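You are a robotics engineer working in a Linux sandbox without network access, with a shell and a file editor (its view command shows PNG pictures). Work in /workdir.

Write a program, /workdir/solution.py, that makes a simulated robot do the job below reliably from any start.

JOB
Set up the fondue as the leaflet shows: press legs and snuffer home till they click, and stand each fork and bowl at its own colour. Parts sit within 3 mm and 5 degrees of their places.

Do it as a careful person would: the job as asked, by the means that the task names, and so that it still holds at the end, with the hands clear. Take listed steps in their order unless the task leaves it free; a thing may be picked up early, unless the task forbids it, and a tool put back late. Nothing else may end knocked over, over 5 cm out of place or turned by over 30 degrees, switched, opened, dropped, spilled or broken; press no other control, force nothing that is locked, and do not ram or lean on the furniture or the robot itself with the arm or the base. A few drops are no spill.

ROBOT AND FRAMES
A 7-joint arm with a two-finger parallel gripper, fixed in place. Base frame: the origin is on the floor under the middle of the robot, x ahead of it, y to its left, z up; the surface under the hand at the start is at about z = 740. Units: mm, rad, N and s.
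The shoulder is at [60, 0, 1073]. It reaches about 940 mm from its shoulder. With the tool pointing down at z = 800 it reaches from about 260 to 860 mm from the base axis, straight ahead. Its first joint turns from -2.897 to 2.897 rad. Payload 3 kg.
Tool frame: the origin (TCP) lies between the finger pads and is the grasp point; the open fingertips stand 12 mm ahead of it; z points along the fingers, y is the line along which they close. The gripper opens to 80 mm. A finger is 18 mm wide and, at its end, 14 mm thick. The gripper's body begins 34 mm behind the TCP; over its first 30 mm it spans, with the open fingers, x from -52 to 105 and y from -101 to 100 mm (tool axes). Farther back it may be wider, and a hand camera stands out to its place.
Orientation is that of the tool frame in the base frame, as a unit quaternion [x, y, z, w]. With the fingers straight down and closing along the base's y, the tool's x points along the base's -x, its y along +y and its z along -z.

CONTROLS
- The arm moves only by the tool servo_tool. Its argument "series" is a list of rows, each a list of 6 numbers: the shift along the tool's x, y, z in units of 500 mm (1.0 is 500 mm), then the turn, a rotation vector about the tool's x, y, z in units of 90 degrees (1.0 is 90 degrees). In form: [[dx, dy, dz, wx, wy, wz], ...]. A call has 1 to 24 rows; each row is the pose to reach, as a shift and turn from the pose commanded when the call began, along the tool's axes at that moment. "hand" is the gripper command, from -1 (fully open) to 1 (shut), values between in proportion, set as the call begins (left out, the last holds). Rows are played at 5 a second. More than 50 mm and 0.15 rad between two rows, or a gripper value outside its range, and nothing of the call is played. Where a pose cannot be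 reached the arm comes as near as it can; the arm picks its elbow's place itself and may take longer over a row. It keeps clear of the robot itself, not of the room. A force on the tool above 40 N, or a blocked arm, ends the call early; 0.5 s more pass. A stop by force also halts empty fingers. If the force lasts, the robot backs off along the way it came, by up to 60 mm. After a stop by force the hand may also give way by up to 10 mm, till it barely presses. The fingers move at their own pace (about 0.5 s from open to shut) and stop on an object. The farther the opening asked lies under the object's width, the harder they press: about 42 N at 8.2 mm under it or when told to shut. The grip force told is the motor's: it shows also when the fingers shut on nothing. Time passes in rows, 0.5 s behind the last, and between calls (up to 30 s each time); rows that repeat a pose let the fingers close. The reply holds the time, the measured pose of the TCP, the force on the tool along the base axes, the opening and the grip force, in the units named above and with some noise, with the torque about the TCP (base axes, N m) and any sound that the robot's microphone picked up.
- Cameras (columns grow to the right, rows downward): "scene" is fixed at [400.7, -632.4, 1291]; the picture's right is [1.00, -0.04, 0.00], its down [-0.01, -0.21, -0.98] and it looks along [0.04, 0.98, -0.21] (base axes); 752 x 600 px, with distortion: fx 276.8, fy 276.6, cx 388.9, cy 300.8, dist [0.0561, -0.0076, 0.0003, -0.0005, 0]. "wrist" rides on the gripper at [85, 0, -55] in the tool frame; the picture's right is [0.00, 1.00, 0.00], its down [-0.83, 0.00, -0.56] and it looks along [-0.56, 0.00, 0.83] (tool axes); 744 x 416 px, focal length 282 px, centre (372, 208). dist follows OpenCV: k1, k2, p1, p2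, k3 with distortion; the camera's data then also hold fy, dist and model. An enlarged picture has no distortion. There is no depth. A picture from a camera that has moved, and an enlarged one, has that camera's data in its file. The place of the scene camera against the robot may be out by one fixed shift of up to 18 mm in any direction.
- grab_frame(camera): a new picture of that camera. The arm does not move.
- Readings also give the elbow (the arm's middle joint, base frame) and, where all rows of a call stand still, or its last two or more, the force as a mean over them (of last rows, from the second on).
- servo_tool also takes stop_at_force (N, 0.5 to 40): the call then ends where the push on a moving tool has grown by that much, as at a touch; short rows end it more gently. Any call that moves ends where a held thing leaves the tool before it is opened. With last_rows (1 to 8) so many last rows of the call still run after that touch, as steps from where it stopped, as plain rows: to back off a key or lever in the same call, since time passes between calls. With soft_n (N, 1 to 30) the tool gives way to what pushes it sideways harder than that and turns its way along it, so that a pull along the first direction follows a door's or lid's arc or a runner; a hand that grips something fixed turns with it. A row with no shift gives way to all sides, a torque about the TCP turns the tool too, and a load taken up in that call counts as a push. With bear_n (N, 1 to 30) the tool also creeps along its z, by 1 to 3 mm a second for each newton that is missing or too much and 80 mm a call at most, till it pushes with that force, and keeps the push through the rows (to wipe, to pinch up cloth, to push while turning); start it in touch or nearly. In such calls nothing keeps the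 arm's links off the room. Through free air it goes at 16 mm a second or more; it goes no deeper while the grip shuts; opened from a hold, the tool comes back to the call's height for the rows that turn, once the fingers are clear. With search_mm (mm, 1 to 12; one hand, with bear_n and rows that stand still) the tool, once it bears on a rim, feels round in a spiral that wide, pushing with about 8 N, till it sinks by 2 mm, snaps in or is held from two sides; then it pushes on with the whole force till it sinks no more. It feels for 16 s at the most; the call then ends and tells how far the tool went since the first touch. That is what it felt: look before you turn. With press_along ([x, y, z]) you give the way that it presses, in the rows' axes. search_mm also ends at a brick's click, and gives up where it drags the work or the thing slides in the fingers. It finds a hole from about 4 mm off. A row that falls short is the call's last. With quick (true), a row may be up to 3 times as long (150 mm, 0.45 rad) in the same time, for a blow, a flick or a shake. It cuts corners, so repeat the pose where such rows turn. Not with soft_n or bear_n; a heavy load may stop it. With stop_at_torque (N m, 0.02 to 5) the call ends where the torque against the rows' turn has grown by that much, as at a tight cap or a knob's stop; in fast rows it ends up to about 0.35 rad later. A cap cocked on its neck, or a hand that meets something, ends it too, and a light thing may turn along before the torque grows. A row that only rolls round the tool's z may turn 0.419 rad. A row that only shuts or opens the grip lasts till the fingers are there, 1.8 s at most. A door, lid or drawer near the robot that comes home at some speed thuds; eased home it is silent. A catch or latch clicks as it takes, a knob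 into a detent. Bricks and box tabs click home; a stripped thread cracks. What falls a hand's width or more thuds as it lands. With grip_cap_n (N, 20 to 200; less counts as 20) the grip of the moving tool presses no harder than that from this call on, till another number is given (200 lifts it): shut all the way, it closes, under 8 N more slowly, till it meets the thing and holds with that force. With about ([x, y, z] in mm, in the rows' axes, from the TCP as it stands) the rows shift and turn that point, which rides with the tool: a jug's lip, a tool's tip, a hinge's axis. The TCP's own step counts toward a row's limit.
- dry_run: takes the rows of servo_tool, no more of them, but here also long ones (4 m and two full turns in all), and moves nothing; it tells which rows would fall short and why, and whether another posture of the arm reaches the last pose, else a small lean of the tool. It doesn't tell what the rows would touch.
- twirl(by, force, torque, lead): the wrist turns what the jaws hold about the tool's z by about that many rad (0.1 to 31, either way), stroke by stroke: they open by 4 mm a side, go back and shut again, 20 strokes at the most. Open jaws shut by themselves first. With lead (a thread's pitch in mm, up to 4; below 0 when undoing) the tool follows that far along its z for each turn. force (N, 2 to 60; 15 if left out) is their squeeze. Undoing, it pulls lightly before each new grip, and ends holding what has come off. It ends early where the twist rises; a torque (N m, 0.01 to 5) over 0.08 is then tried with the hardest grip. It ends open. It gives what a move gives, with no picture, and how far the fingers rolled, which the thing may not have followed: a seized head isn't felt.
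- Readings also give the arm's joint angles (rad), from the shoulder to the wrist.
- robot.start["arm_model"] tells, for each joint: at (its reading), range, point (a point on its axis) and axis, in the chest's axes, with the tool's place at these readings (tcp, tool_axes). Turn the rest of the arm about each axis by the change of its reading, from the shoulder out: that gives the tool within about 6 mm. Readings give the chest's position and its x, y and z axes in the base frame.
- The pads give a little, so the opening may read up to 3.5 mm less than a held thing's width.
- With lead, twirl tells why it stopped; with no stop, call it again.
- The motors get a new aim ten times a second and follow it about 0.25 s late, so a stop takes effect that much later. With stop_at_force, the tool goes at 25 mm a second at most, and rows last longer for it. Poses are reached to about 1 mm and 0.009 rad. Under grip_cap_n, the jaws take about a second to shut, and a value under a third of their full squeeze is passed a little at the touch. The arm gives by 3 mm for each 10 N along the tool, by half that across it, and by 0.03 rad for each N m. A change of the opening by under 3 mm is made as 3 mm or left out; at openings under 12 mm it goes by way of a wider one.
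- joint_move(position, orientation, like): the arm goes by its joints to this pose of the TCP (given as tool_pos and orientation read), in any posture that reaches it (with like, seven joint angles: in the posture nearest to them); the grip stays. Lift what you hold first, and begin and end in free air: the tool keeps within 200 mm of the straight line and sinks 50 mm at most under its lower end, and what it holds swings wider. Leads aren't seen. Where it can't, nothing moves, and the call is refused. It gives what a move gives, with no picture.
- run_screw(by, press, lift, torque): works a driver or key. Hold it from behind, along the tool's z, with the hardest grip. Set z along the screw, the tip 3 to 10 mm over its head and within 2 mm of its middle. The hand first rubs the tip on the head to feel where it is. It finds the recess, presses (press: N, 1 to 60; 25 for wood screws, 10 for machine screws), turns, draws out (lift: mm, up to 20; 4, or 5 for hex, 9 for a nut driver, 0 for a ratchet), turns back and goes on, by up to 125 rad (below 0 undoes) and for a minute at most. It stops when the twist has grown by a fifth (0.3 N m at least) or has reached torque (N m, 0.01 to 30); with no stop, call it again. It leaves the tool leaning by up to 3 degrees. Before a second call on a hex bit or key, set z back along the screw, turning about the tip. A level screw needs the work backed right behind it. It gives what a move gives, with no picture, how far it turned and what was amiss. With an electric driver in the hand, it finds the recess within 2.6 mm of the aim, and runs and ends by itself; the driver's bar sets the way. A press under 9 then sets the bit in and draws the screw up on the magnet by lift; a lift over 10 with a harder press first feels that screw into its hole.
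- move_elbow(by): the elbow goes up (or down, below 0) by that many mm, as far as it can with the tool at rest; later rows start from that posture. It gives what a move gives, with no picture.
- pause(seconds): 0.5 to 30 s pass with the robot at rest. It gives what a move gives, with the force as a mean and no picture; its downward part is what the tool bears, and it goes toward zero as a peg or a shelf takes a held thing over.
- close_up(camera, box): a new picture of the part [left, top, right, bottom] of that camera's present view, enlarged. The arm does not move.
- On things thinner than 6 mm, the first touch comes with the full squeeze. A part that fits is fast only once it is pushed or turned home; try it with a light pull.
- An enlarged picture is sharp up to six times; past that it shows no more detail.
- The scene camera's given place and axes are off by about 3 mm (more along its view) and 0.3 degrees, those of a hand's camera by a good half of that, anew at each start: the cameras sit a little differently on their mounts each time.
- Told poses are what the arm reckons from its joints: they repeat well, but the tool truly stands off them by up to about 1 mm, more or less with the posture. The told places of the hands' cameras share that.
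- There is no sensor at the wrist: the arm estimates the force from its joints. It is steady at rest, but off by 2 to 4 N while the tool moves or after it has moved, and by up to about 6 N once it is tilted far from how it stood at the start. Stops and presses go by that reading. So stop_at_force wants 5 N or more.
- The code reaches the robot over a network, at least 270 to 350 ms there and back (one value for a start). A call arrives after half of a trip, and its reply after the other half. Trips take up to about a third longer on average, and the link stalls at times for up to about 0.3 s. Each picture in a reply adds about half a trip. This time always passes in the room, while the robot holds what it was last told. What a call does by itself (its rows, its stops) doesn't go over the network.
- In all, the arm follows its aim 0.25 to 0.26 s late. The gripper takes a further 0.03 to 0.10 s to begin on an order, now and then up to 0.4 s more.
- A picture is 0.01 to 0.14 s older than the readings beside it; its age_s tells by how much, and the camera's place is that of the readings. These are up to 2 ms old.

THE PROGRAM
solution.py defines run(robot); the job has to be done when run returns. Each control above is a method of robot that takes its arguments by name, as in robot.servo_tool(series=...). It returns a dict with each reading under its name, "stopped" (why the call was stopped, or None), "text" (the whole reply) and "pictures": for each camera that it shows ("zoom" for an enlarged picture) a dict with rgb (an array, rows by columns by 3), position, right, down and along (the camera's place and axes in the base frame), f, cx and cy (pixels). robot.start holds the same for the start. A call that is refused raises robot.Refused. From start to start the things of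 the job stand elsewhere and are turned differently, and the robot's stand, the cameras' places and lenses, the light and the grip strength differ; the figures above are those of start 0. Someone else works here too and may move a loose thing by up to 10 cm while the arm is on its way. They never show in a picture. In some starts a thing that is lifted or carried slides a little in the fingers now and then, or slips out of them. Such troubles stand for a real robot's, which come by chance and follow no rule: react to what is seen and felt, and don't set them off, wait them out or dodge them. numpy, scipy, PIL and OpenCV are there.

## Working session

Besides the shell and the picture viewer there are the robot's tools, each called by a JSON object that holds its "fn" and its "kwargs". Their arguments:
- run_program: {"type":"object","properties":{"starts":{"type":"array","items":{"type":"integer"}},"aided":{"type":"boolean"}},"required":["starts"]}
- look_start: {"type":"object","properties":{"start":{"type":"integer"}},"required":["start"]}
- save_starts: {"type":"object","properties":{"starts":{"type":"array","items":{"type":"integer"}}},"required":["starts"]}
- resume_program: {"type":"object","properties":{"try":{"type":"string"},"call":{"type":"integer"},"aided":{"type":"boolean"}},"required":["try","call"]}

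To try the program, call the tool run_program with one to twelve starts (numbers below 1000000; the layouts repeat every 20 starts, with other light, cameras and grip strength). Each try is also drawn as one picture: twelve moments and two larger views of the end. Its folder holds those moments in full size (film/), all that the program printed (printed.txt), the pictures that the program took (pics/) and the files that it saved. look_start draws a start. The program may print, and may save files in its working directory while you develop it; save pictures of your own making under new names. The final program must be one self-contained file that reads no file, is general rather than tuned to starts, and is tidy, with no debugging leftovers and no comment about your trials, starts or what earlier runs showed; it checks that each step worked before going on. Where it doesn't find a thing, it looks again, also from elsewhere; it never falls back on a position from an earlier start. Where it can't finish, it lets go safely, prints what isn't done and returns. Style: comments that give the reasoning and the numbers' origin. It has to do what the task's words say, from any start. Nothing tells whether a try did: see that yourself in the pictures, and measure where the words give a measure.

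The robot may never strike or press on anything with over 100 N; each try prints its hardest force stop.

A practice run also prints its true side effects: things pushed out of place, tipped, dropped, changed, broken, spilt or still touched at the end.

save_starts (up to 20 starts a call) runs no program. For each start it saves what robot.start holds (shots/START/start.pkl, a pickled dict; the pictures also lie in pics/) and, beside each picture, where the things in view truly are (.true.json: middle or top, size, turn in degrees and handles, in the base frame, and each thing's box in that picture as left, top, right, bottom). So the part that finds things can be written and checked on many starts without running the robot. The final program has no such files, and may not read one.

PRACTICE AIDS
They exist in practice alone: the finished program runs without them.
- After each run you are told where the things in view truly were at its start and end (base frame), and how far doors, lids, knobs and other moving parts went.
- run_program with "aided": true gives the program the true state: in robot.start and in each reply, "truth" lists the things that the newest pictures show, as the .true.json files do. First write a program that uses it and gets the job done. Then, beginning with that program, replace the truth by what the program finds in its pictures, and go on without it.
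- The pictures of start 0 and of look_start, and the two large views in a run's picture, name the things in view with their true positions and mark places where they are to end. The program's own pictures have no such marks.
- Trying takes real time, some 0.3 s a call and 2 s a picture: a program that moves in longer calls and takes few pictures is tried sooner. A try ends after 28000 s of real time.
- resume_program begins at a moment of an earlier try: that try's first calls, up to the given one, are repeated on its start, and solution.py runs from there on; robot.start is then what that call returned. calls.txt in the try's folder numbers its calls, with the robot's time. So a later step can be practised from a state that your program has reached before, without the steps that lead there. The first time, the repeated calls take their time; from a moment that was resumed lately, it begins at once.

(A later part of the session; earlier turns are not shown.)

View /tmp/m.png

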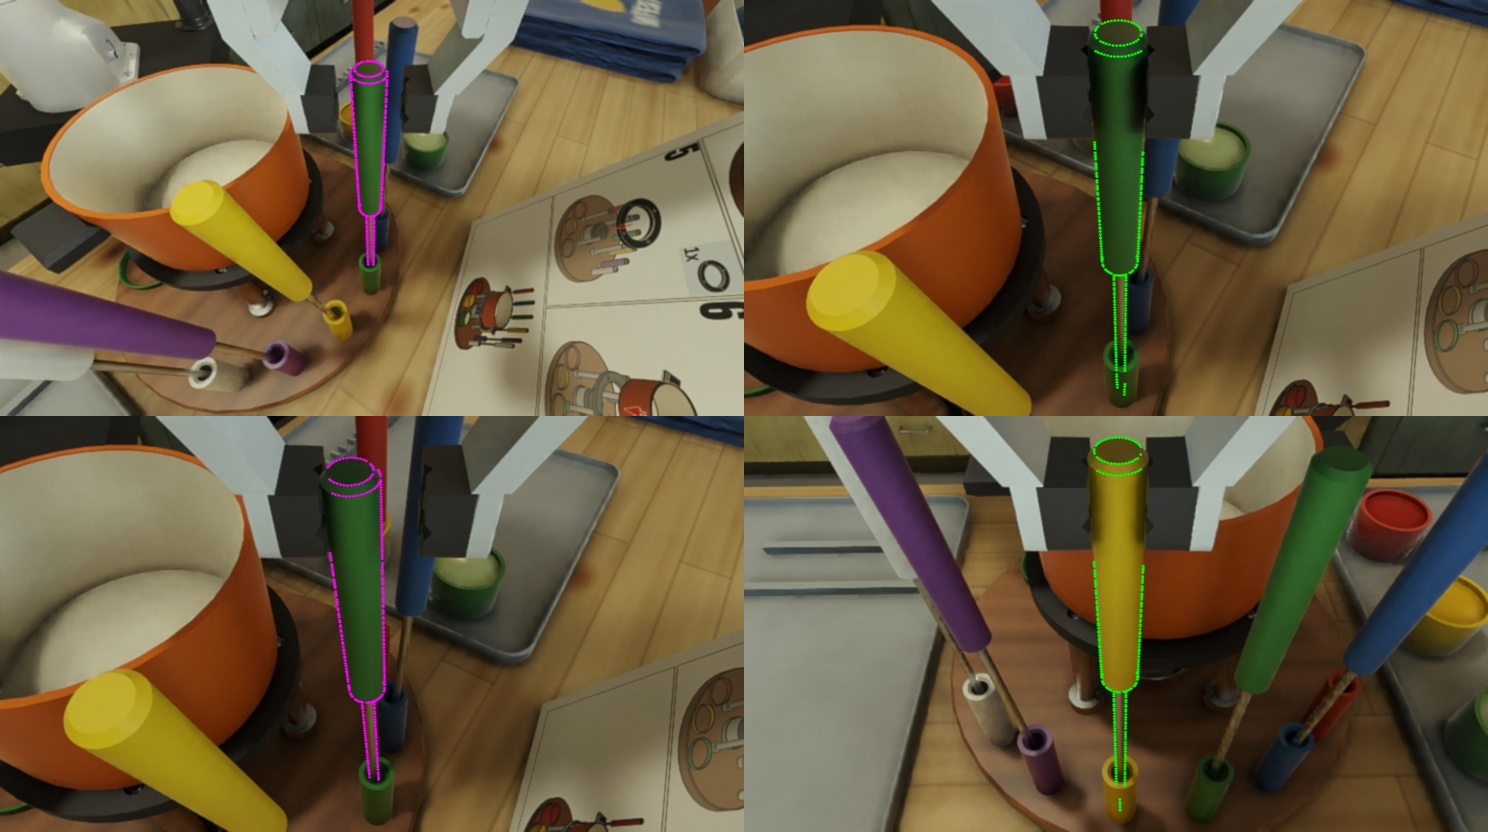

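```bash
cd /workdir && wc -l src/*.py && cat src/f_job.py
```

```text
  321 src/a_shapes.py
  255 src/b_vision.py
  214 src/c_planning.py
  135 src/d_arm.py
  214 src/e_scene.py
  628 src/f_job.py
 1767 total


# ---------------------------------------------------------------------------------------------
# The job
# ---------------------------------------------------------------------------------------------

HOVER = 70  # from this far above a grip, the part is in the middle of the wrist camera's picture
HIGH = TABLE + 380  # joint moves sink 50 mm at most, and the leaflet's top is 280 over the table
JUMP = 1.0  # the cost of changing the arm's posture
AWKWARD = 10  # a plan that costs more than this comes very near a joint's limit or another thing

# tool: its pose in the part's frame; pick, place: the tool at both ends; way: the carry between
# (empty for righting a fork); relay: whether it ends on a tray instead of at the seat.
Plan = namedtuple("Plan", "cost grip tool pick way place relay", defaults=[None] * 6)


def course(plan):
    return [plan.pick, *plan.way, plan.place]


def leave(part, grip):
    """How far the hand rises until its fingertips, at most 15 mm under the TCP, clear the part."""
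    return part.shape.height - grip.tool[2, 3] + 25


class Job:
    def __init__(self, robot):
        self.arm = Arm(robot)
        self.chain, self.scene = self.arm.chain, Scene(self.arm.chain.shoulder)
        self.board = self.scene.board
        self.held = None  # the pose of the part in the fingers, in the tool frame
        self.picked_at = None  # the tool's pose when it took that part
        self.way_back = []  # the carry that led to where the hand is, reversed

    # -- Getting about -------------------------------------------------------------------------

    def staging(self, T):
        """A pose high over T, at a distance from the shoulder where the arm has postures to
        choose from."""
        out = (carried(T, (0, 0, -207)) - self.chain.shoulder) * (1, 1, 0)
        return at_height(shifted(T, unit(out) * np.clip(norm(out), 400, 560) - out), HIGH)

    def arrival(self, relief, start, onward=(), shunned=()):
        """The cost of coming to start in a posture that lasts through the onward poses, and the
        joint move (pose, posture) that is needed for it, if any."""
        def way_from(T):
            return [T, *relief.travel(T, start), *onward]

        def allowed(q):
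            return np.all([np.ones(len(q)), *(norm(q - old, axis=1) > 0.4 for old in shunned)], 0)

        chain, now, cost = self.chain, self.arm.joints[None], np.inf
        if allowed(now)[0]:
            cost = strain(chain.follow(now, way_from(self.arm.aim), relief)[1])[0]
        if cost > JUMP:
            # Postures that suit the way's end are followed backwards to its beginning.
            way = way_from(self.staging(start))
            q, slack = chain.postures(way[-1][None], 64, relief, varied=True)
            q, least = chain.follow(q, way[::-1], relief)
            q = q[(slack >= 0) & (least >= 0) & allowed(q)]
            if len(q):
                # Postures far from the joints' middles tend to leave no way on afterwards.
                costs = (JUMP + strain(chain.follow(q, way, relief)[1])
                         + 0.03 * abs(q - now).sum(1) + 0.15 * abs(q[:, 0]))
                if costs.min() < cost:
                    return costs.min(), (way[0], q[costs.argmin()])
        return cost, None

    def ascend(self, relief):
        """Up into free air, since joint moves don't heed the room. Close to the shoulder the
        present posture may not get there straight: it steps aside, or goes back as it came."""
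        arm, here, back = self.arm, self.arm.aim, self.way_back
        self.way_back = []
        down = tool_pose(here[:3, 3], bearing(here[:3, 1]) - 90 * DEG)
        axis = pose(self.chain.shoulder)
        asides = [self.staging(axis @ spin(a) @ inv(axis) @ T)
                  for T in (here, down) for a in (0, 0.4, -0.4, 0.8, -0.8)]
        for top in (HIGH,) if back else (HIGH, HIGH - 50, HIGH - 100):
            for aside in (*asides, here):
                way = relief.travel(here, at_height(aside, top))
                if (self.chain.follow(arm.joints[None], [here, *way], relief)[1][0] >= 0
                        and arm.reaches(way)):
                    return arm.travel(way)
        if not back:
            raise Mishap("the arm finds no way up")
        arm.travel(back)
        return self.ascend(relief)

    def go(self, goal, onward=()):
        """Takes the empty hand to goal. The robot's own dry run has the last word on a way; and a
        joint move may be refused, or end in another posture than was asked."""
        arm, relief, shunned = self.arm, self.scene.relief(), []
        for _ in range(6):
            cost, jump = self.arrival(relief, goal, onward, shunned)
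            if np.isinf(cost):
                break
            if jump:
                self.ascend(relief)
                try:
                    arm.jump(*jump)
                except arm.robot.Refused:
                    shunned.append(jump[1])
                    continue
            way = relief.travel(arm.aim, goal)
            slack = self.chain.follow(arm.joints[None], [arm.aim, *way, *onward], relief)[1]
            if strain(slack)[0] < cost + 2 and arm.reaches([*way, *onward]):
                self.way_back = []
                return arm.travel(way)
            shunned += [arm.joints, jump[1]] if jump else [arm.joints]
        raise Mishap("the arm finds no posture for it")

    def pose_costs(self, relief, poses, gap, floor=TRAY):
        """For each tool pose, what it costs in room for the hand and in strain on the arm."""
        costs = relief.tightness(poses, gap, floor)
        # The fingers close about level, and point down or sideways.
        costs[(abs(poses[:, 2, 1]) > 0.3) | (poses[:, 2, 2] > -0.15)] = np.inf
        free = np.isfinite(costs)
        if free.any():
            slack = self.chain.postures(poses[free], 8, relief)[1].reshape(-1, 8).max(1)
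            costs[free] += 0.5 * strain(slack)
        return costs

    def look_at(self, target, distance, facing=None, tilt=-20):
        """Points the wrist camera at the target, if possible from this distance, towards this
        bearing and with this tilt of the tool in degrees (at -34 it looks straight down)."""
        relief, poses, costs = self.scene.relief(), [], []
        for a in np.arange(0, 360, 15) * DEG:
            for change in (0, -12, 12, 24):
                T = tool_pose(target, a, (tilt + change) * DEG)
                # A little before the picture's middle, as the fingers hide its far side.
                poses.append(shifted(T, target - carried(T @ self.arm.mount,
                                                         (0, -0.12 * distance, distance))))
                costs.append(abs(change) / 20 + (0.4 * apart(T, self.arm.aim)[1] if facing is None
                                                 else 2 * abs(wrapped(a - facing))))
        poses = np.array(poses)
        costs, best = costs + self.pose_costs(relief, poses, 80), (np.inf, 0)
        for i in np.argsort(costs)[:10]:
            if costs[i] < best[0]:
                best = min(best, (costs[i] + self.arrival(relief, poses[i])[0], i))
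        if best[0] > AWKWARD and distance < 380:
            return self.look_at(target, distance + 60, facing, tilt)
        if np.isinf(best[0]):
            raise Mishap("there is no place to look from")
        return self.go(poses[best[1]])

    # -- Finding things ------------------------------------------------------------------------

    def find_board(self):
        """Looks for the board's round edge and then for the turn at which its fittings match:
        first from where the arm stands, then from high up in a fan of directions."""
        arm = self.arm
        for degrees in (None, 25, 0, 50, -25, 75, -50):
            if degrees is not None:
                a = degrees * DEG
                T = tool_pose(self.chain.shoulder * (1, 1, 0) + 450 * heading(a) + UP * HIGH,
                              a, -12 * DEG)
                arm.jump(T, (a, -0.2, 0, 2.1, 0, 0.9, 0))
            view, found = arm.view(), []
            ahead = view.eye + view.camera[:3, 2] * (TABLE - view.eye[2]) / view.camera[2, 2]
            for T in sweep(view, BOARD_EDGE, [pose(UP * TABLE)], ahead, 400, 4, 3):
                T = max((T @ spin(a * DEG) for a in range(0, 360, 3)),
                        key=lambda T: scores(view, BOARD, T, stacked(grid(8, 2.7)), 2.7).max())
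                found.append(self.scene.refined([view], self.board, T, ROUGH))
            if found and max(f[1] for f in found) > 1.2 * MATCH:
                self.board.pose = max(found, key=lambda f: f[1])[0]
                return
        raise Mishap("the board is nowhere to be seen")

    def study_board(self):
        """Views from four sides give the camera's mount, the board's pose and its colours."""
        ahead, views = bearing(self.board.pose[:3, 1]), []
        for side, tilt in ((0, -32), (75, -8), (0, 8), (-75, -8)):
            self.look_at(self.board.middle, 250, ahead + side * DEG, tilt)
            views.append(self.arm.view())
        self.board.pose = self.scene.refined(views, self.board, self.board.pose, ROUGH)[0]
        self.board.pose, self.arm.mount = calibrated(views, self.board.pose, self.arm.told_mount)
        tubes = places_by_colour(views, self.board.pose, TUBES, np.vstack(
            [circle(0, 0, 75, 7.2, 8)[0], np.outer((50, 56, 62), UP)]), FORK_COLOURS)
        coasters = places_by_colour(views, self.board.pose, COASTERS,
                                    circle(0, 0, 25, 31.2, 24)[0], BOWL_COLOURS)
        self.scene.parts = make_parts(self.board, tubes, coasters)

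    def pick_out(self, view, parts, centre, reach, anyhow, least):
        """Notes those of the parts that match better than least in the view. Gives the places of
        the doubtful matches, the best first."""
        doubts = []
        for part in parts:
            if part.pose is None:
                found = self.scene.candidates(view, part, centre, reach, anyhow)
                if found and found[0][1] > least:
                    part.pose, part.untouched, part.view = found[0][0], not anyhow, view
                    if part.untouched and part.packed is LEG_IN_CUP:
                        self.scene.fittings.append(Thing("cup", CUP, part.pose))
                else:
                    doubts += [(value, carried(T, part.shape.hull)) for T, value in found]
        return [hull for value, hull in sorted(doubts, key=lambda d: -d[0]) if value > 0.5 * MATCH]

    def hunt(self, parts, centre, reach, anyhow=False, sides=3):
        """Looks over a round patch, from one side after another, until the parts are found. The
        surroundings of doubtful matches are enlarged and searched again."""
        centre, facing = np.r_[centre[:2], self.board.pose[2, 3] + CLUTTER], None
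        for _ in range(sides):
            if all(part.pose is not None for part in parts):
                break
            self.look_at(centre, 1.5 * reach, facing)
            facing, enlarged = bearing(-self.arm.tool[:3, 0]) + 120 * DEG, []
            for hull in self.pick_out(self.arm.view(), parts, centre, reach, anyhow, SURE):
                middle = hull.mean(0)
                if (len(enlarged) < 3 and any(part.pose is None for part in parts)
                        and all(norm(middle - other) > 45 for other in enlarged)):
                    enlarged.append(middle)
                    view = self.arm.view(np.vstack([hull, circle(*middle, 70, 8)[0]]))
                    self.pick_out(view, parts, middle, 90, anyhow, 1.1 * MATCH)

    def survey(self):
        """The parts lie on two trays, one on either side of the board."""
        stove, table_ware = self.scene.parts[:8], self.scene.parts[8:]
        for parts, side in ((table_ware[::-1], -1), (stove[::-1], 1)):
            self.hunt(parts, carried(self.board.pose, (310 * side, -20, 0)), 220)
        self.scene.floor_spots = [part.pose for part in stove if part.pose is not None
                                  and part.shape in (BURNER, SNUFFER, POT)]
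        # The legs are all alike: the nearest is taken first, which frees the others.
        legs = [part for part in stove if part.shape is LEG and part.pose is not None]
        for leg, T in zip(legs, sorted((leg.pose for leg in legs), key=lambda T: norm(T[:2, 3]))):
            leg.pose = T

    def find(self, part):
        """Looks for a part that was moved or dropped: near its last place, then everywhere."""
        patches = [(carried(self.board.pose, (x, y, 0)), 190) for x, y in (
            (0, 0), (250, -60), (-250, -60), (400, 80), (-400, 80))]
        if part.last_pose is not None:
            last = carried(part.last_pose, part.shape.probe)
            patches = [(last, 150), *sorted(patches, key=lambda patch: norm(patch[0] - last))]
            if norm(last[:2] - self.scene.seat(part)[:2, 3]) < 30:
                part.pose = self.scene.seat(part, part.last_pose)
                with suppress(Mishap):
                    self.look_at(part.middle, 190, tilt=-8)
                    self.check(part, lambda part: False)
                    return True
        part.pose, part.disproved = None, []
        for centre, reach in patches:
            for _ in range(3):
                with suppress(Mishap):
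                    self.hunt([part], centre, reach, True, 2)
                if part.pose is None:
                    break
                with suppress(Mishap):
                    if self.confirm(part):
                        return True
                part.disproved.append(part.middle)
                part.pose = None
        print(f"{part.name}: it is nowhere to be seen")
        return False

    def confirm(self, part):
        """A second view, across the first, gives the part's height and tilt, or disproves it."""
        first = part.view
        self.look_at(part.middle, 190, bearing(first.camera[:3, 2]) + 90 * DEG, -8)
        second = self.arm.view(np.vstack([part.hull - 20 * UP, part.hull + 20 * UP]))
        ray = unit(part.middle - first.eye)
        across = unit(np.cross(ray, first.camera[:3, 0]))
        T, value = self.scene.refined(
            [first, second], part, part.pose, (1.5, 1.5, 10, 0.1, 0.1, 0.05), part.loose,
            pose(carried(part.pose, part.shape.probe), np.c_[across, np.cross(ray, across), ray]))
        if value > MATCH:
            part.pose = T
        return value > MATCH

    # -- One part's cycle ----------------------------------------------------------------------

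    def plan(self, part, target):
        """The cheapest grip, turn at the start and turn at the target, with the carry between."""
        relief, best = self.scene.relief(part), Plan(np.inf)
        spins = np.array([spin(2 * np.pi * i / part.folds) for i in range(part.folds)])
< truncated lines 283-327 >
...=True)
        return None

    def righting_plan(self, part):
        """A grip from above on the end of a fork in its tube, closing along the way it leans."""
        relief, best = self.scene.relief(part), Plan(np.inf)
        facing = bearing(part.pose[2]) + 90 * DEG if lean(part.pose) > 2 * DEG else 0
        for angle in np.array([0, 180, 20, 200, -20, 160, 40, 220, -40, 140]) * DEG:
            grip = Grip(4 * abs(np.sin(angle)), tool_pose(UP * 201, facing + angle), 12, 24)
            pick, place = (T @ grip.tool for T in (part.pose, self.scene.seat(part, part.pose)))
            cost = (grip.cost + 0.1 * apart(pick, self.arm.aim)[1]
                    + self.pose_costs(relief, np.array([pick, place]), grip.opening).sum())
            if cost < best.cost:
                cost += self.arrival(relief, shifted(pick, UP * HOVER), [pick, place])[0]
            if cost < best.cost:
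                best = Plan(cost, grip, grip.tool, pick, [], place)
        return best

    def take(self, part, plan):
        """Looks from above and again from between the fingers, since it may have been moved."""
        arm, views = self.arm, []

        def seen(shape, doubt, least):
            views.append(arm.view())
            if self.in_tube(part):
                return self.seen_at_seat(part, views)
            T, value = self.scene.refined(
                views, part, part.pose, doubt * np.array(LEVEL if part.untouched else ASKEW),
                LEG_IN_CUP if part.untouched and part.shape is LEG else shape)
            part.pose = T if value > least else part.pose
            return value > least

        self.go(shifted(plan.pick, UP * HOVER), course(plan))
        if not seen(part.shape, 1, MATCH):
            raise Lost("it is not where it was")
        arm.correct(shifted(part.pose @ plan.tool, UP * HOVER), 1.2)
        for by, pace in ((HOVER - 25, 15), (25, 3)):
            goal = arm.aim[2, 3] - by
            if arm.lower(by, pace, hand=hand_for(plan.grip.opening)):
                if arm.aim[2, 3] - goal > 7 or by > 25:
                    raise Lost("the fingers met something")
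                arm.rise(1)
        if not seen(part.in_hand, 0.5, 0.7 * MATCH):
            raise Lost("it is not between the fingers")
        arm.correct(at_height(part.pose @ plan.tool, arm.tool[2, 3]), 0.9)
        self.pinch(part, plan)

    def pinch(self, part, plan):
        arm = self.arm
        arm.fingers(0)
        if not -4 < arm.gap - plan.grip.width < 2 or arm.gap < 0.8:
            raise Lost(f"the fingers closed to {arm.gap:.0f} mm")
        # The fingers centre the part between them.
        self.held, self.picked_at = inv(arm.tool) @ part.pose, arm.aim
        self.held[1, 3] -= (self.held @ plan.tool)[1, 3]
        part.untouched = False

    def bring(self, part, plan):
        """Up, across and down are separate calls, because the arm cuts corners within one."""
        arm = self.arm
        arm.move([at_height(arm.aim, plan.way[0][2, 3])], 15)
        arm.move(plan.way[1:], 30)
        above = arm.aim[2, 3] - plan.place[2, 3] - part.entry - 12
        if above > 4 and arm.lower(above, 10):
            arm.rise(8)

    def see_held(self, view, part, shape):
        """Measures how the part sits in the fingers. Their pads fix it across the gap; along them
        it may have slid and pitched, but that has to match clearly better to be believed."""
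        others, frame = self.scene.things(part), view.tool
        found = [match([view], shape, frame @ self.held, spread, others, frame)
                 for spread in ((1, 0.4, 1, 0.01, 0.015, 0.01), (3, 0.5, 5, 0.03, 0.08, 0.04))]
        values = [score(view, shape, T, others) + bonus for T, bonus in zip(found, (0.06, 0))]
        if max(values) > 0.6 * MATCH:
            self.held = inv(frame) @ found[np.argmax(values)]
        part.pose = frame @ self.held

    def align(self, part, height):
        """Brings the part over its seat. Part and seat are measured in the same picture, so most
        of the arm's and the camera's errors cancel."""
        arm, scene = self.arm, self.scene
        for _ in range(4):
            part.pose = arm.tool @ self.held
            around = carried(scene.seat(part), circle(0, 0, part.entry, 25, 8)[0])
            view = arm.view(np.vstack([part.hull, around]))
            self.see_held(view, part, part.in_hand)
            T, value = scene.refined([view], part.base, part.base.pose,
                                     (1.5, 1.5, 0.4, 1e-4, 1e-4, 0.003))
            if value > 0.6 * MATCH:
                scene.shift(part.base, T)
            goal = shifted(scene.seat(part, part.pose), UP * height)
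            distance, angle = apart(part.pose, at_height(goal, part.pose[2, 3]))
            arm.correct(goal @ inv(self.held), 0.55, self.held[:3, 3])
            if distance < 3 and angle < 2 * DEG:
                return

    def put(self, part):
        """Feels the part down into its seat and presses it home if it is one that clicks."""
        arm = self.arm

        def above():
            return (arm.tool @ self.held)[2, 3] - self.scene.seat(part)[2, 3]

        for _ in range(3):
            self.align(part, part.entry + 10)
            clicks = arm.clicks
            # The arm gives 2 mm before it feels 7 N, so the aim lies under the seat.
            arm.lower(above() + 6, 2)
            if part.clicks and above() < part.entry - 1.5:
                for force in (20, 33):
                    if arm.clicks == clicks:
                        arm.lower(above() + 18, 2, force)
            if arm.clicks > clicks if part.clicks else above() < 2:
                return
            arm.rise(part.entry + 10 - above(), 10)
        raise Mishap("it does not go into its seat")

    def tip_over(self, part):
        """A fork that is let go from the side nearly always topples onto its tube's rim, across
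        the line through its two points. A little lean chooses the side with more room."""
        foot = shifted(self.arm.tool @ self.held, UP * 1.5)
        tops = np.array([carried(fork.pose if self.in_tube(fork) else self.scene.seat(fork),
                                 UP * 210) for fork in self.scene.forks if fork is not part])
        goal = max((foot @ pose(axes=turn((angle * DEG, 0, 0))) for angle in (-2, 2)),
                   key=lambda T: norm(tops - carried(T, UP * 210), axis=1).min())
        self.arm.move([goal @ inv(self.held)], 4)

    def right(self, part):
        """A toppled fork leans by 6 degrees, more than the task allows. It stays on its points
        only within some 0.25 degrees of plumb, which is finer than the arm can aim. So it is set
        in the middle of its tube and caged between the pads, 1 mm wider than its handle. If it
        follows a pad when they open, the cage is shifted the other way and closed again."""
        arm, seat = self.arm, self.scene.seat(part, part.pose)
        arm.rise(2)
        for _ in range(3):
            arm.correct(shifted(seat, UP * 1.5) @ inv(self.held), 0.6, self.held[:3, 3], 0.005)
            part.pose = arm.tool @ self.held
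            self.see_held(arm.view(part.hull), part, part.shape)
            if norm(part.pose[:2, 3] - seat[:2, 3]) < 1.2 and lean(part.pose) < 0.6 * DEG:
                break
        self.let_go(part, 21)
        for _ in range(12):
            if not self.seen_at_seat(part, [arm.view(part.hull)]):
                raise Lost("it is not between the fingers")
            x, y, _ = carried(inv(arm.tool) @ part.pose, UP * 201)
            if abs(y) < 3 or abs(x) > 8:  # it stands, or it has left the pads sideways
                break
            away = -np.sign(y) * unit(arm.tool[:3, 1] * (1, 1, 0))
            to_tip = (part.pose[:3, 3] - arm.tool[:3, 3]) @ away
            arm.play([shifted(arm.aim, away * np.clip(to_tip, 0.6, 2))] * 2, hand=hand_for(13))
            arm.fingers(21)
        arm.fingers(25)

    def let_go(self, part, opening):
        part.pose, self.held = self.arm.tool @ self.held, None
        self.arm.fingers(opening)

    def withdraw(self, part, plan):
        self.arm.rise(leave(part, plan.grip), 15)
        self.way_back = plan.way[::-1]
        if np.isfinite(self.scene.relief().tightness(self.arm.tool[None], 80)[0]):
            self.arm.fingers(80)

    def is_home(self, part):
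        """Within the task's 3 mm and 5 degrees, less what a measurement may be off."""
        middle = pose(part.shape.middle)
        distance, angle = apart(part.pose @ middle, self.scene.seat(part, part.pose) @ middle)
        return distance < 2.7 and angle < 4.5 * DEG

    def in_tube(self, part):
        if part.pose is None or part not in self.scene.forks:
            return False
        off = part.pose[:3, 3] - self.scene.seat(part)[:3, 3]
        return norm(off[:2]) < 9 and off[2] < part.entry and lean(part.pose) < 0.2

    def seen_at_seat(self, part, views):
        """Whether the views show the part on its seat, well or askew. If so, notes its pose."""
        seat = self.scene.seat(part, part.pose)
        T, value = self.scene.refined(views, part, seat, part.play,
                                      frame=pose(carried(seat, part.pivot)))
        if value > MATCH:
            part.pose, part.view = T, views[-1]
        return value > MATCH

    def check(self, part, suffices):
        """Looks at the part on its seat; where one view leaves doubt, a second one decides."""
        first = self.arm.view(part.hull)
        if self.seen_at_seat(part, [first]) and suffices(part):
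            return True
        self.look_at(part.middle, 190, bearing(first.camera[:3, 2]) + 90 * DEG, -8)
        if not self.seen_at_seat(part, [first, self.arm.view(part.hull)]):
            raise Lost("it is not at its seat")
        return suffices(part)

    def set_down(self, part, height, opening):
        """Lowers the tool to about this height, until the part stands, and lets go."""
        self.arm.lower(max(self.arm.aim[2, 3] - height, 0) + 10, 3)
        self.let_go(part, opening)

    def take_back(self, part, plan):
        """A part that is still held goes back the way it came, unless it stands in its tube."""
        arm = self.arm
        part.pose = arm.tool @ self.held
        if self.in_tube(part) or not plan.way:
            return self.let_go(part, plan.grip.opening)
        way, height = [plan.way[0], *subdivided(plan.way, 30, 0.12)], plan.way[0][2, 3]
        back = way[np.argmin([apart(T, arm.aim)[0] for T in way])::-1]
        with suppress(Mishap):
            arm.move([at_height(arm.aim, height)], 15)
            arm.move([*back, at_height(self.picked_at, height)], 30)
        return self.set_down(part, self.picked_at[2, 3], plan.grip.opening)

    def recover(self, part, plan, lost):
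        """Leaves the hand empty and clear after a mishap."""
        arm = self.arm
        if self.held is not None and arm.gap > 0.8:
            with suppress(Mishap):
                self.take_back(part, plan)
        if self.held is not None:
            part.pose, self.held, lost = arm.tool @ self.held, None, True
        if lost and part.pose is not None:
            part.last_pose, part.pose = part.pose, None
        if plan.grip:
            part.failed_picks.append(plan.pick)
            with suppress(Mishap):
                arm.fingers(max(plan.grip.opening, arm.gap))
                arm.rise(HOVER, 15)
                arm.fingers(80)

    def place(self, part, plan):
        """From the grip to where the plan ends, and lets go there."""
        if not plan.way:
            return self.right(part)
        self.bring(part, plan)
        if plan.relay:
            return self.set_down(part, plan.place[2, 3], plan.grip.opening)
        self.put(part)
        if part in self.scene.forks:
            self.tip_over(part)
        return self.let_go(part, plan.grip.width + 8)

    def install(self, part, suffices):
        """Goes through the cycle until the part's pose suffices. One that clicks has to have
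        been pressed home, however well it seems to sit."""
        for _ in range(6):
            plan = Plan(np.inf)
            try:
                if part.pose is None and not self.find(part):
                    return False
                part.last_pose = None
                if suffices(part) and not part.clicks:
                    return True
                plan = (self.righting_plan(part) if self.in_tube(part)
                        else self.plan(part, self.scene.seat(part)))
                if plan.cost > AWKWARD:
                    plan = self.relay(part, plan.cost - 3) or plan
                if not plan.grip:
                    print(f"{part.name}: no grip takes it to its seat")
                    return False
                self.take(part, plan)
                self.place(part, plan)
                self.withdraw(part, plan)
                if not plan.relay and self.check(part, suffices):
                    return True
            except (Mishap, self.arm.robot.Refused) as mishap:
                print(f"{part.name}: {mishap}")
                self.recover(part, plan, isinstance(mishap, Lost))
        return False

    def review(self):
        """Later work may have toppled a fork or nudged a bowl or the pot, so these are checked
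        again from above. The hand ends there, clear of everything."""
        for part in self.scene.parts[7:]:
            if part.done:
                try:
                    self.look_at(self.board.middle + UP * 60, 300, bearing(self.board.pose[:3, 1]))
                    part.done = self.check(part, self.is_home)
                except Lost:
                    part.last_pose, part.pose, part.done = part.pose, None, False

    def finish(self):
        """All forks go into their tubes before any is righted, the last one first, as it has the
        most room. A part that can't be set up is left out, and so is whatever rests on it."""
        parts, forks = self.scene.parts, self.scene.forks
        steps = [*((part, self.is_home) for part in parts[:8]),
                 *((fork, self.in_tube) for fork in forks),
                 *((part, self.is_home) for part in forks[::-1] + parts[14:])]
        for _ in range(3):
            for part, suffices in steps:
                if not part.done and all(other.done for other in part.needs):
                    part.done = self.install(part, suffices) and self.is_home(part)
            self.review()
            if all(part.done for part in parts):
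                return


def run(robot):
    job = Job(robot)
    try:
        job.find_board()
        job.study_board()
        job.survey()
        job.finish()
    except (Mishap, robot.Refused) as mishap:
        print(f"Stopped: {mishap}")
    missing = [part.name for part in job.scene.parts if not part.done]
    if missing or not job.scene.parts:
        print("Not set up:", ", ".join(missing) or "anything")
    else:
        print("The fondue is set up.")
```

```bash
cd /workdir && cat src/a_shapes.py
```

```text
"""Sets up the fondue set as its leaflet shows.

The leaflet's order is: board (it lies ready), burner, snuffer, four legs, ring, pot, six forks,
three bowls. Every part goes through the same cycle: find it, plan a grasp and a low carry, take
it, see how it sits in the fingers, bring it over its seat, feel it home, let go, and look whether
it sits right. A part that slips out or sits wrong is found again and goes through the cycle anew.

Things are found by laying their known outlines over the edges in the wrist camera's pictures.
Poses are 4 x 4 matrices in the base frame; lengths are mm, angles rad, forces N.
"""
from collections import namedtuple
from contextlib import suppress
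from copy import copy

import cv2
import numpy as np
from numpy.linalg import inv, norm
from scipy.optimize import least_squares, linear_sum_assignment
from scipy.spatial.transform import Rotation

DEG = np.pi / 180
UP = np.array([0.0, 0.0, 1.0])


# ---------------------------------------------------------------------------------------------
# Poses
# ---------------------------------------------------------------------------------------------

def pose(place=(0, 0, 0), axes=np.eye(3)):
    T = np.eye(4)
    T[:3, :3], T[:3, 3] = axes, place
    return T


def turn(vector):
    return cv2.Rodrigues(np.array(vector, float))[0]


def spin(angle, place=(0, 0, 0)):
    return pose(place, turn(UP * angle))


def turn_vector(axes):
    return Rotation.from_matrix(axes).as_rotvec()


def squared_up(axes):
    u, _, v = np.linalg.svd(axes)
    return u @ v


def carried(T, points):
    """The points moved by a pose, or by each of a stack of poses."""
    place = T[:3, 3] if T.ndim == 2 else T[:, None, :3, 3]
    return np.asarray(points, float) @ np.swapaxes(T[..., :3, :3], -1, -2) + place


def stacked(places, turn_vectors=None):
    T = np.tile(np.eye(4), (len(places), 1, 1))
    T[:, :3, 3] = places
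    if turn_vectors is not None:
        T[:, :3, :3] = Rotation.from_rotvec(turn_vectors).as_matrix()
    return T


def shifted(T, by):
    return pose(T[:3, 3] + by, T[:3, :3])


def at_height(T, z):
    return shifted(T, UP * (z - T[2, 3]))


def unit(v):
    return v / (norm(v, axis=-1, keepdims=True) + 1e-12)


def heading(angle):
    return np.array([np.cos(angle), np.sin(angle), 0.0])


def bearing(v):
    return np.arctan2(v[1], v[0])


def wrapped(angle, period=2 * np.pi):
    return (angle + period / 2) % period - period / 2


def lean(T):
    """Angle between the pose's z axis and the vertical."""
    return np.arccos(np.clip(T[2, 2], -1, 1))


def lying(angle, z):
    """The pose at height z whose z axis is level and points to the bearing `angle`."""
    return pose(UP * z, np.c_[heading(angle + np.pi / 2), UP, heading(angle)])


def upright(T):
    """The pose turned by the least angle that makes its z axis vertical."""
    return pose(T[:3, 3], turn(unit(np.cross(T[:3, 2], UP)) * lean(T)) @ T[:3, :3])


def apart(A, B):
    """Distance and angle between two poses."""
    return norm(A[:3, 3] - B[:3, 3]), norm(turn_vector(A[:3, :3].T @ B[:3, :3]))


def subdivided(way, mm, rad):
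    """The poses after way[0] along straight moves through way, at most mm and rad apart."""
    out = []
    for A, B in zip(way, way[1:]):
        move, roll = B[:3, 3] - A[:3, 3], turn_vector(A[:3, :3].T @ B[:3, :3])
        n = max(1, int(np.ceil(max(norm(move) / mm, norm(roll) / rad))))
        out += [pose(A[:3, 3] + move * i / n, A[:3, :3] @ turn(roll * i / n))
                for i in range(1, n + 1)]
    return out


def tool_pose(place, facing, tilt=0.0):
    """The tool with its camera looking towards the bearing `facing`, and the fingers tilted that
    way from straight down. A positive tilt thus brings the camera low, a negative one high."""
    z = heading(facing) * np.sin(tilt) - UP * np.cos(tilt)
    x = -heading(facing) * np.cos(tilt) - UP * np.sin(tilt)
    return pose(place, np.c_[x, np.cross(z, x), z])


# ---------------------------------------------------------------------------------------------
# The set's parts. All sizes were triangulated from enlarged pictures (to about 0.2 mm). A part's
# origin is the middle of its foot and its z points up, as it stands in the finished set.
# ---------------------------------------------------------------------------------------------

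def circle(x, y, z, r, n):
    """Points, and the steps from each to the next."""
    a = np.arange(n) * 2 * np.pi / n
    return (np.c_[x + r * np.cos(a), y + r * np.sin(a), np.full(n, z)],
            np.c_[-np.sin(a), np.cos(a), np.zeros(n)] * 2 * np.pi * r / n)


def segment(a, b, step=0.7):
    a, b = np.array(a, float), np.array(b, float)
    n = int(np.ceil(norm(b - a) / step))
    return a + (b - a) * ((np.arange(n) + 0.5) / n)[:, None], np.tile((b - a) / n, (n, 1))


def convex_chunks(x, y, z0, z1, r, bore):
    """The corners of convex pieces of a cylinder: sectors of a wide ring, else short lengths."""
    if bore > 20:
        corners = np.array([circle(x, y, z, radius, 24)[0] for z in (z0, z1)
                            for radius in (bore, r)])
        return [corners[:, [i - 1, i]].reshape(-1, 3) for i in range(24)]
    cuts = [circle(x, y, z, r, 24)[0] for z in np.linspace(z0, z1, 2 + int((z1 - z0) / 25))]
    return [np.vstack(pair) for pair in zip(cuts, cuts[1:])]


class Shape:
    """solids: cylinders (x, y, z0, z1, radius, bore), which hide and are in the way;
    sides: those stretches (x, y, z0, z1, radius) whose flanks show as two straight edges;
    rims: circles (x, y, z, radius) and lines: pairs of points that show as edges;
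    paint: (colour, points) that tell the part from others of its size;
    halo: points beside the paint, from which it stands out."""

    def __init__(self, solids, rims, sides=(), lines=(), paint=None, halo=()):
        self.solids, self.sides, self.halo = np.array(solids, float), sides, halo
        self.colour, self.spots = (paint[0], np.array(paint[1], float)) if paint else (None, None)
        edges = [circle(*rim, int(9 * rim[3])) for rim in rims]
        edges += [segment(*line) for line in lines]
        self.points, self.steps = (np.vstack(e) for e in zip(*edges))
        self.height = self.solids[:, 3].max()
        self.middle = UP * self.height / 2
        self.probe = self.spots[0] if paint else self.middle  # the point that searches go by
        self.hull = np.vstack([circle(x, y, z, r, int(np.clip(r / 2, 6, 36)))[0]
                               for x, y, z0, z1, r, _ in self.solids
                               for z in np.linspace(z0, z1, 2 + int((z1 - z0) / 12))])
        self.chunks = [chunk for solid in self.solids for chunk in convex_chunks(*solid)]

    def holds(self, points, slack):
        """Which points (part frame) lie within one of the solids, each grown by slack."""
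        x, y, z0, z1, r, bore = self.solids.T[:, :, None]
        out = np.hypot(points[:, 0] - x, points[:, 1] - y)
        return ((abs(2 * points[:, 2] - z0 - z1) < z1 - z0 + 2 * slack)
                & (out < r + slack) & (out > bore - slack)).any(0)

    def hides(self, points, eye, slack):
        """Which points (part frame) lie behind one of the solids, each shrunk by slack."""
        x, y, z0, z1, r, bore = self.solids.T[:, :, None]
        ray = eye - points
        rise = np.where(abs(ray[:, 2]) < 1e-6, 1e-6, ray[:, 2])
        a, b = (z0 + slack - points[:, 2]) / rise, (z1 - slack - points[:, 2]) / rise
        t0, t1 = np.maximum(np.minimum(a, b), 0), np.minimum(np.maximum(a, b), 1)
        px, py = points[:, 0] - x, points[:, 1] - y
        nearest = -(px * ray[:, 0] + py * ray[:, 1]) / (ray[:, 0] ** 2 + ray[:, 1] ** 2 + 1e-9)
        d0, d1, least = (np.hypot(px + t * ray[:, 0], py + t * ray[:, 1])
                         for t in (t0, t1, np.clip(nearest, t0, t1)))
        return ((t0 < t1) & (least < r - slack) & (np.maximum(d0, d1) > bore + slack)).any(0)

    def outline(self, T, view, others=(), most=1500):
        """Points and directions (part frame) of the edges that the view sees of the part at T,
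        evenly spread over the picture and 2 pixels apart at the least."""
        eye = carried(inv(T), view.eye)
        edges = [(self.points, self.steps)]
        for x, y, z0, z1, r in self.sides:
            to_eye = eye[:2] - (x, y)
            if norm(to_eye) > 1.5 * r:
                for side in (-1, 1):
                    at = r * heading(bearing(to_eye) + side * np.arccos(r / norm(to_eye)))
                    edges.append(segment(at + (x, y, z0), at + (x, y, z1)))
        points, steps = (np.vstack(e) for e in zip(*edges))
        rays = points - eye
        along = np.cumsum(view.f * norm(np.cross(steps, rays), axis=1) / (rays ** 2).sum(1))
        keep = np.unique(along // max(2, along[-1] / most), return_index=True)[1]
        points, steps = points[keep], steps[keep]
        seen = ~self.hides(points, eye, 0.45)
        for other in others:
            into = inv(other.pose)
            seen &= ~other.shape.hides(carried(into @ T, points), carried(into, view.eye), -0.8)
        return points[seen], steps[seen]


# The table's height as the task gives it. Above it: the faces that things stand on, the trays'
# rims, and the tallest of the trays' fittings (the legs' cups).
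TABLE = 740.0
TRAY, RAILS, DECK, RIMS, CLUTTER = 4.0, 12.0, 20.0, 15.0, 30.0

# Places on the board. Its y points to the fork tubes, its x along the pot's handles.
SOCKETS = [62 * heading(a * DEG) for a in (135, 45, 225, 315)]
TUBES = [118 * heading((35 + 22 * i) * DEG) for i in range(6)]
COASTERS = [106 * heading(a * DEG) for a in (310, 270, 230)]
FORK_COLOURS = ("white", "purple", "yellow", "green", "blue", "red")
BOWL_COLOURS = ("green", "yellow", "red")

BOARD = Shape(
    solids=[(0, 0, 0, DECK, 140, -9)]
    + [(x, y, DECK, 29, 11.1, 4.6) for x, y, _ in SOCKETS]
    + [(x, y, DECK, 26, 32.1, 30.3) for x, y, _ in [(0, 0, 0), *COASTERS]]
    + [(x, y, DECK, 75, 8.5, 6.0) for x, y, _ in TUBES],
    rims=[(x, y, 28.9, r) for x, y, _ in SOCKETS for r in (11.1, 4.65)]
    + [(x, y, 25.8, r) for x, y, _ in [(0, 0, 0), *COASTERS] for r in (32.1, 30.3)]
    + [(x, y, 75, r) for x, y, _ in TUBES for r in (8.5, 6.0)],
    sides=[(x, y, 25, 73, 8.5) for x, y, _ in TUBES])
BOARD_EDGE = Shape(solids=[(0, 0, 0, DECK, 140, -9)], rims=[(0, 0, DECK, 139.5), (0, 0, 26, 31.2)])

BURNER = Shape(
    solids=[(0, 0, 0, 26, 28, -9), (0, 0, 26, 34, 23.5, -9), (0, 0, 34, 35, 22.5, -9)],
    rims=[(0, 0, 35, 20), (0, 0, 34.9, 22.5), (0, 0, 25.9, 28), (0, 0, 0.3, 27.8)],
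    sides=[(0, 0, 3, 25, 28)],
    paint=("blue", [(0, 0, 35), *circle(0, 0, 35, 14, 8)[0]]))

SNUFFER = Shape(
    solids=[(0, 0, 0, 12, 28, -9), (0, 0, 12, 26, 8, -9), (0, 0, 26, 27, 7, -9)],
    rims=[(0, 0, 11.9, 28), (0, 0, 0, 28), (0, 0, 26.9, 7)],
    sides=[(0, 0, 1, 11, 28), (0, 0, 13, 25, 8)],
    paint=("dark", [(0, 0, 27), *circle(0, 0, 12, 20, 8)[0]]))

LEG = Shape(
    solids=[(0, 0, 0, 8, 3.5, -9), (0, 0, 8, 76, 6.5, -9), (0, 0, 76, 84, 3.5, -9)],
    rims=[(0, 0, 84, 2.7), (0, 0, 75.6, 6.3), (0, 0, 8.2, 6.4), (0, 0, 0.5, 3.1)],
    sides=[(0, 0, 1, 8, 3.5), (0, 0, 9, 75, 6.5), (0, 0, 76.5, 83, 3.5)])
CUP = Shape(solids=[(0, 0, 0, 25.5, 14, 7)], rims=[(0, 0, 25.5, 14)])
LEG_IN_CUP = Shape(
    solids=[*CUP.solids, *LEG.solids],
    rims=[(0, 0, 84, 2.5), (0, 0, 75.6, 6.3), (0, 0, 25.5, 13.8), (0, 0, 25.5, 7.6), (0, 0, 0, 14)],
    sides=[(0, 0, 2, 24, 13.8), (0, 0, 27, 75, 6.5), (0, 0, 76.5, 83, 3.5)])

RING = Shape(
    solids=[(0, 0, 0, 9, 73, 51)],
    rims=[(0, 0, 8.9, 73), (0, 0, 8.9, 52.5), (0, 0, 0, 73), (0, 0, 0, 51)]
    + [(x, y, 8.9, 4.1) for x, y, _ in SOCKETS] * 2,
    paint=("dark", circle(0, 0, 9, 63, 12)[0]))

POT = Shape(
    solids=[(0, 0, 0, 6, 50, -9), (0, 0, 6, 9, 62.6, -9), (0, 0, 9, 75, 66, 62.6)]
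    + [(x, y, 58, 63, 11, -9) for x in (-77, 77) for y in (-8, 8)],
    rims=[(0, 0, 75, 66), (0, 0, 75, 62.6)],
    lines=[((88 * x, -18, z), (88 * x, 18, z)) for x in (-1, 1) for z in (58, 63)]
    + [((67 * x, y, z), (88 * x, y, z)) for x in (-1, 1) for y in (-18, 18) for z in (58, 63)])


def bowl_shape(colour):
    return Shape(solids=[(0, 0, 0, 36, 28, -9)], rims=[(0, 0, 36, 28), (0, 0, 35.9, 24.9)],
                 sides=[(0, 0, 3, 34, 28)],
                 paint=(colour, [(0, 0, 32), *circle(0, 0, 32, 15, 6)[0],
                                 *circle(0, 0, 36, 26.5, 8)[0]]))


def fork_shape(colour, lies=False):
    """The origin is between the tines' points; the tines spread along x. The halo tells a fork
    that lies flat from a tray's rim."""
    halo = [(x * s, 0, z) for s in (-1, 1) for x, z in (
        (6, 118), (6, 123), (10, 145), (10, 165), (10, 185), (2, 217), (2, 220))]
    return Shape(
        solids=[(0, 0, 0, 130, 2.15, -9), (0, 0, 130, 210, 6, -9)],
        rims=[(0, 0, 210, 4.6), (0, 0, 208.6, 6), (0, 0, 131.4, 6)],
        sides=[(0, 0, 32, 128, 2.15), (0, 0, 132, 170, 6), (0, 0, 170, 208, 6)],
        lines=[((3.0 * s, 0, 0), (3.5 * s, 0, 22)) for s in (-1, 1)],
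        paint=(colour, [(0, 0, z) for z in (170, 138, 149, 160, 180, 191, 202)]),
        halo=halo if lies else ())


# The hand's camera looks along a held fork, whose near end fills the picture. But the far end
# says where the tines are, so its edges are counted several times.
HELD_FORK = Shape(
    solids=fork_shape("white").solids,
    rims=[(0, 0, 210, 4.6), (0, 0, 208.6, 6)] + [(0, 0, 131.4, 6)] * 3,
    sides=[(0, 0, 32, 128, 2.15)] * 2)


class Thing:
    """A shape and where it is believed to be (None while that isn't known)."""

    def __init__(self, name, shape, T=None):
        self.name, self.shape, self.pose = name, shape, T

    @property
    def middle(self):
        return carried(self.pose, self.shape.middle)

    @property
    def hull(self):
        return carried(self.pose, self.shape.hull)
```

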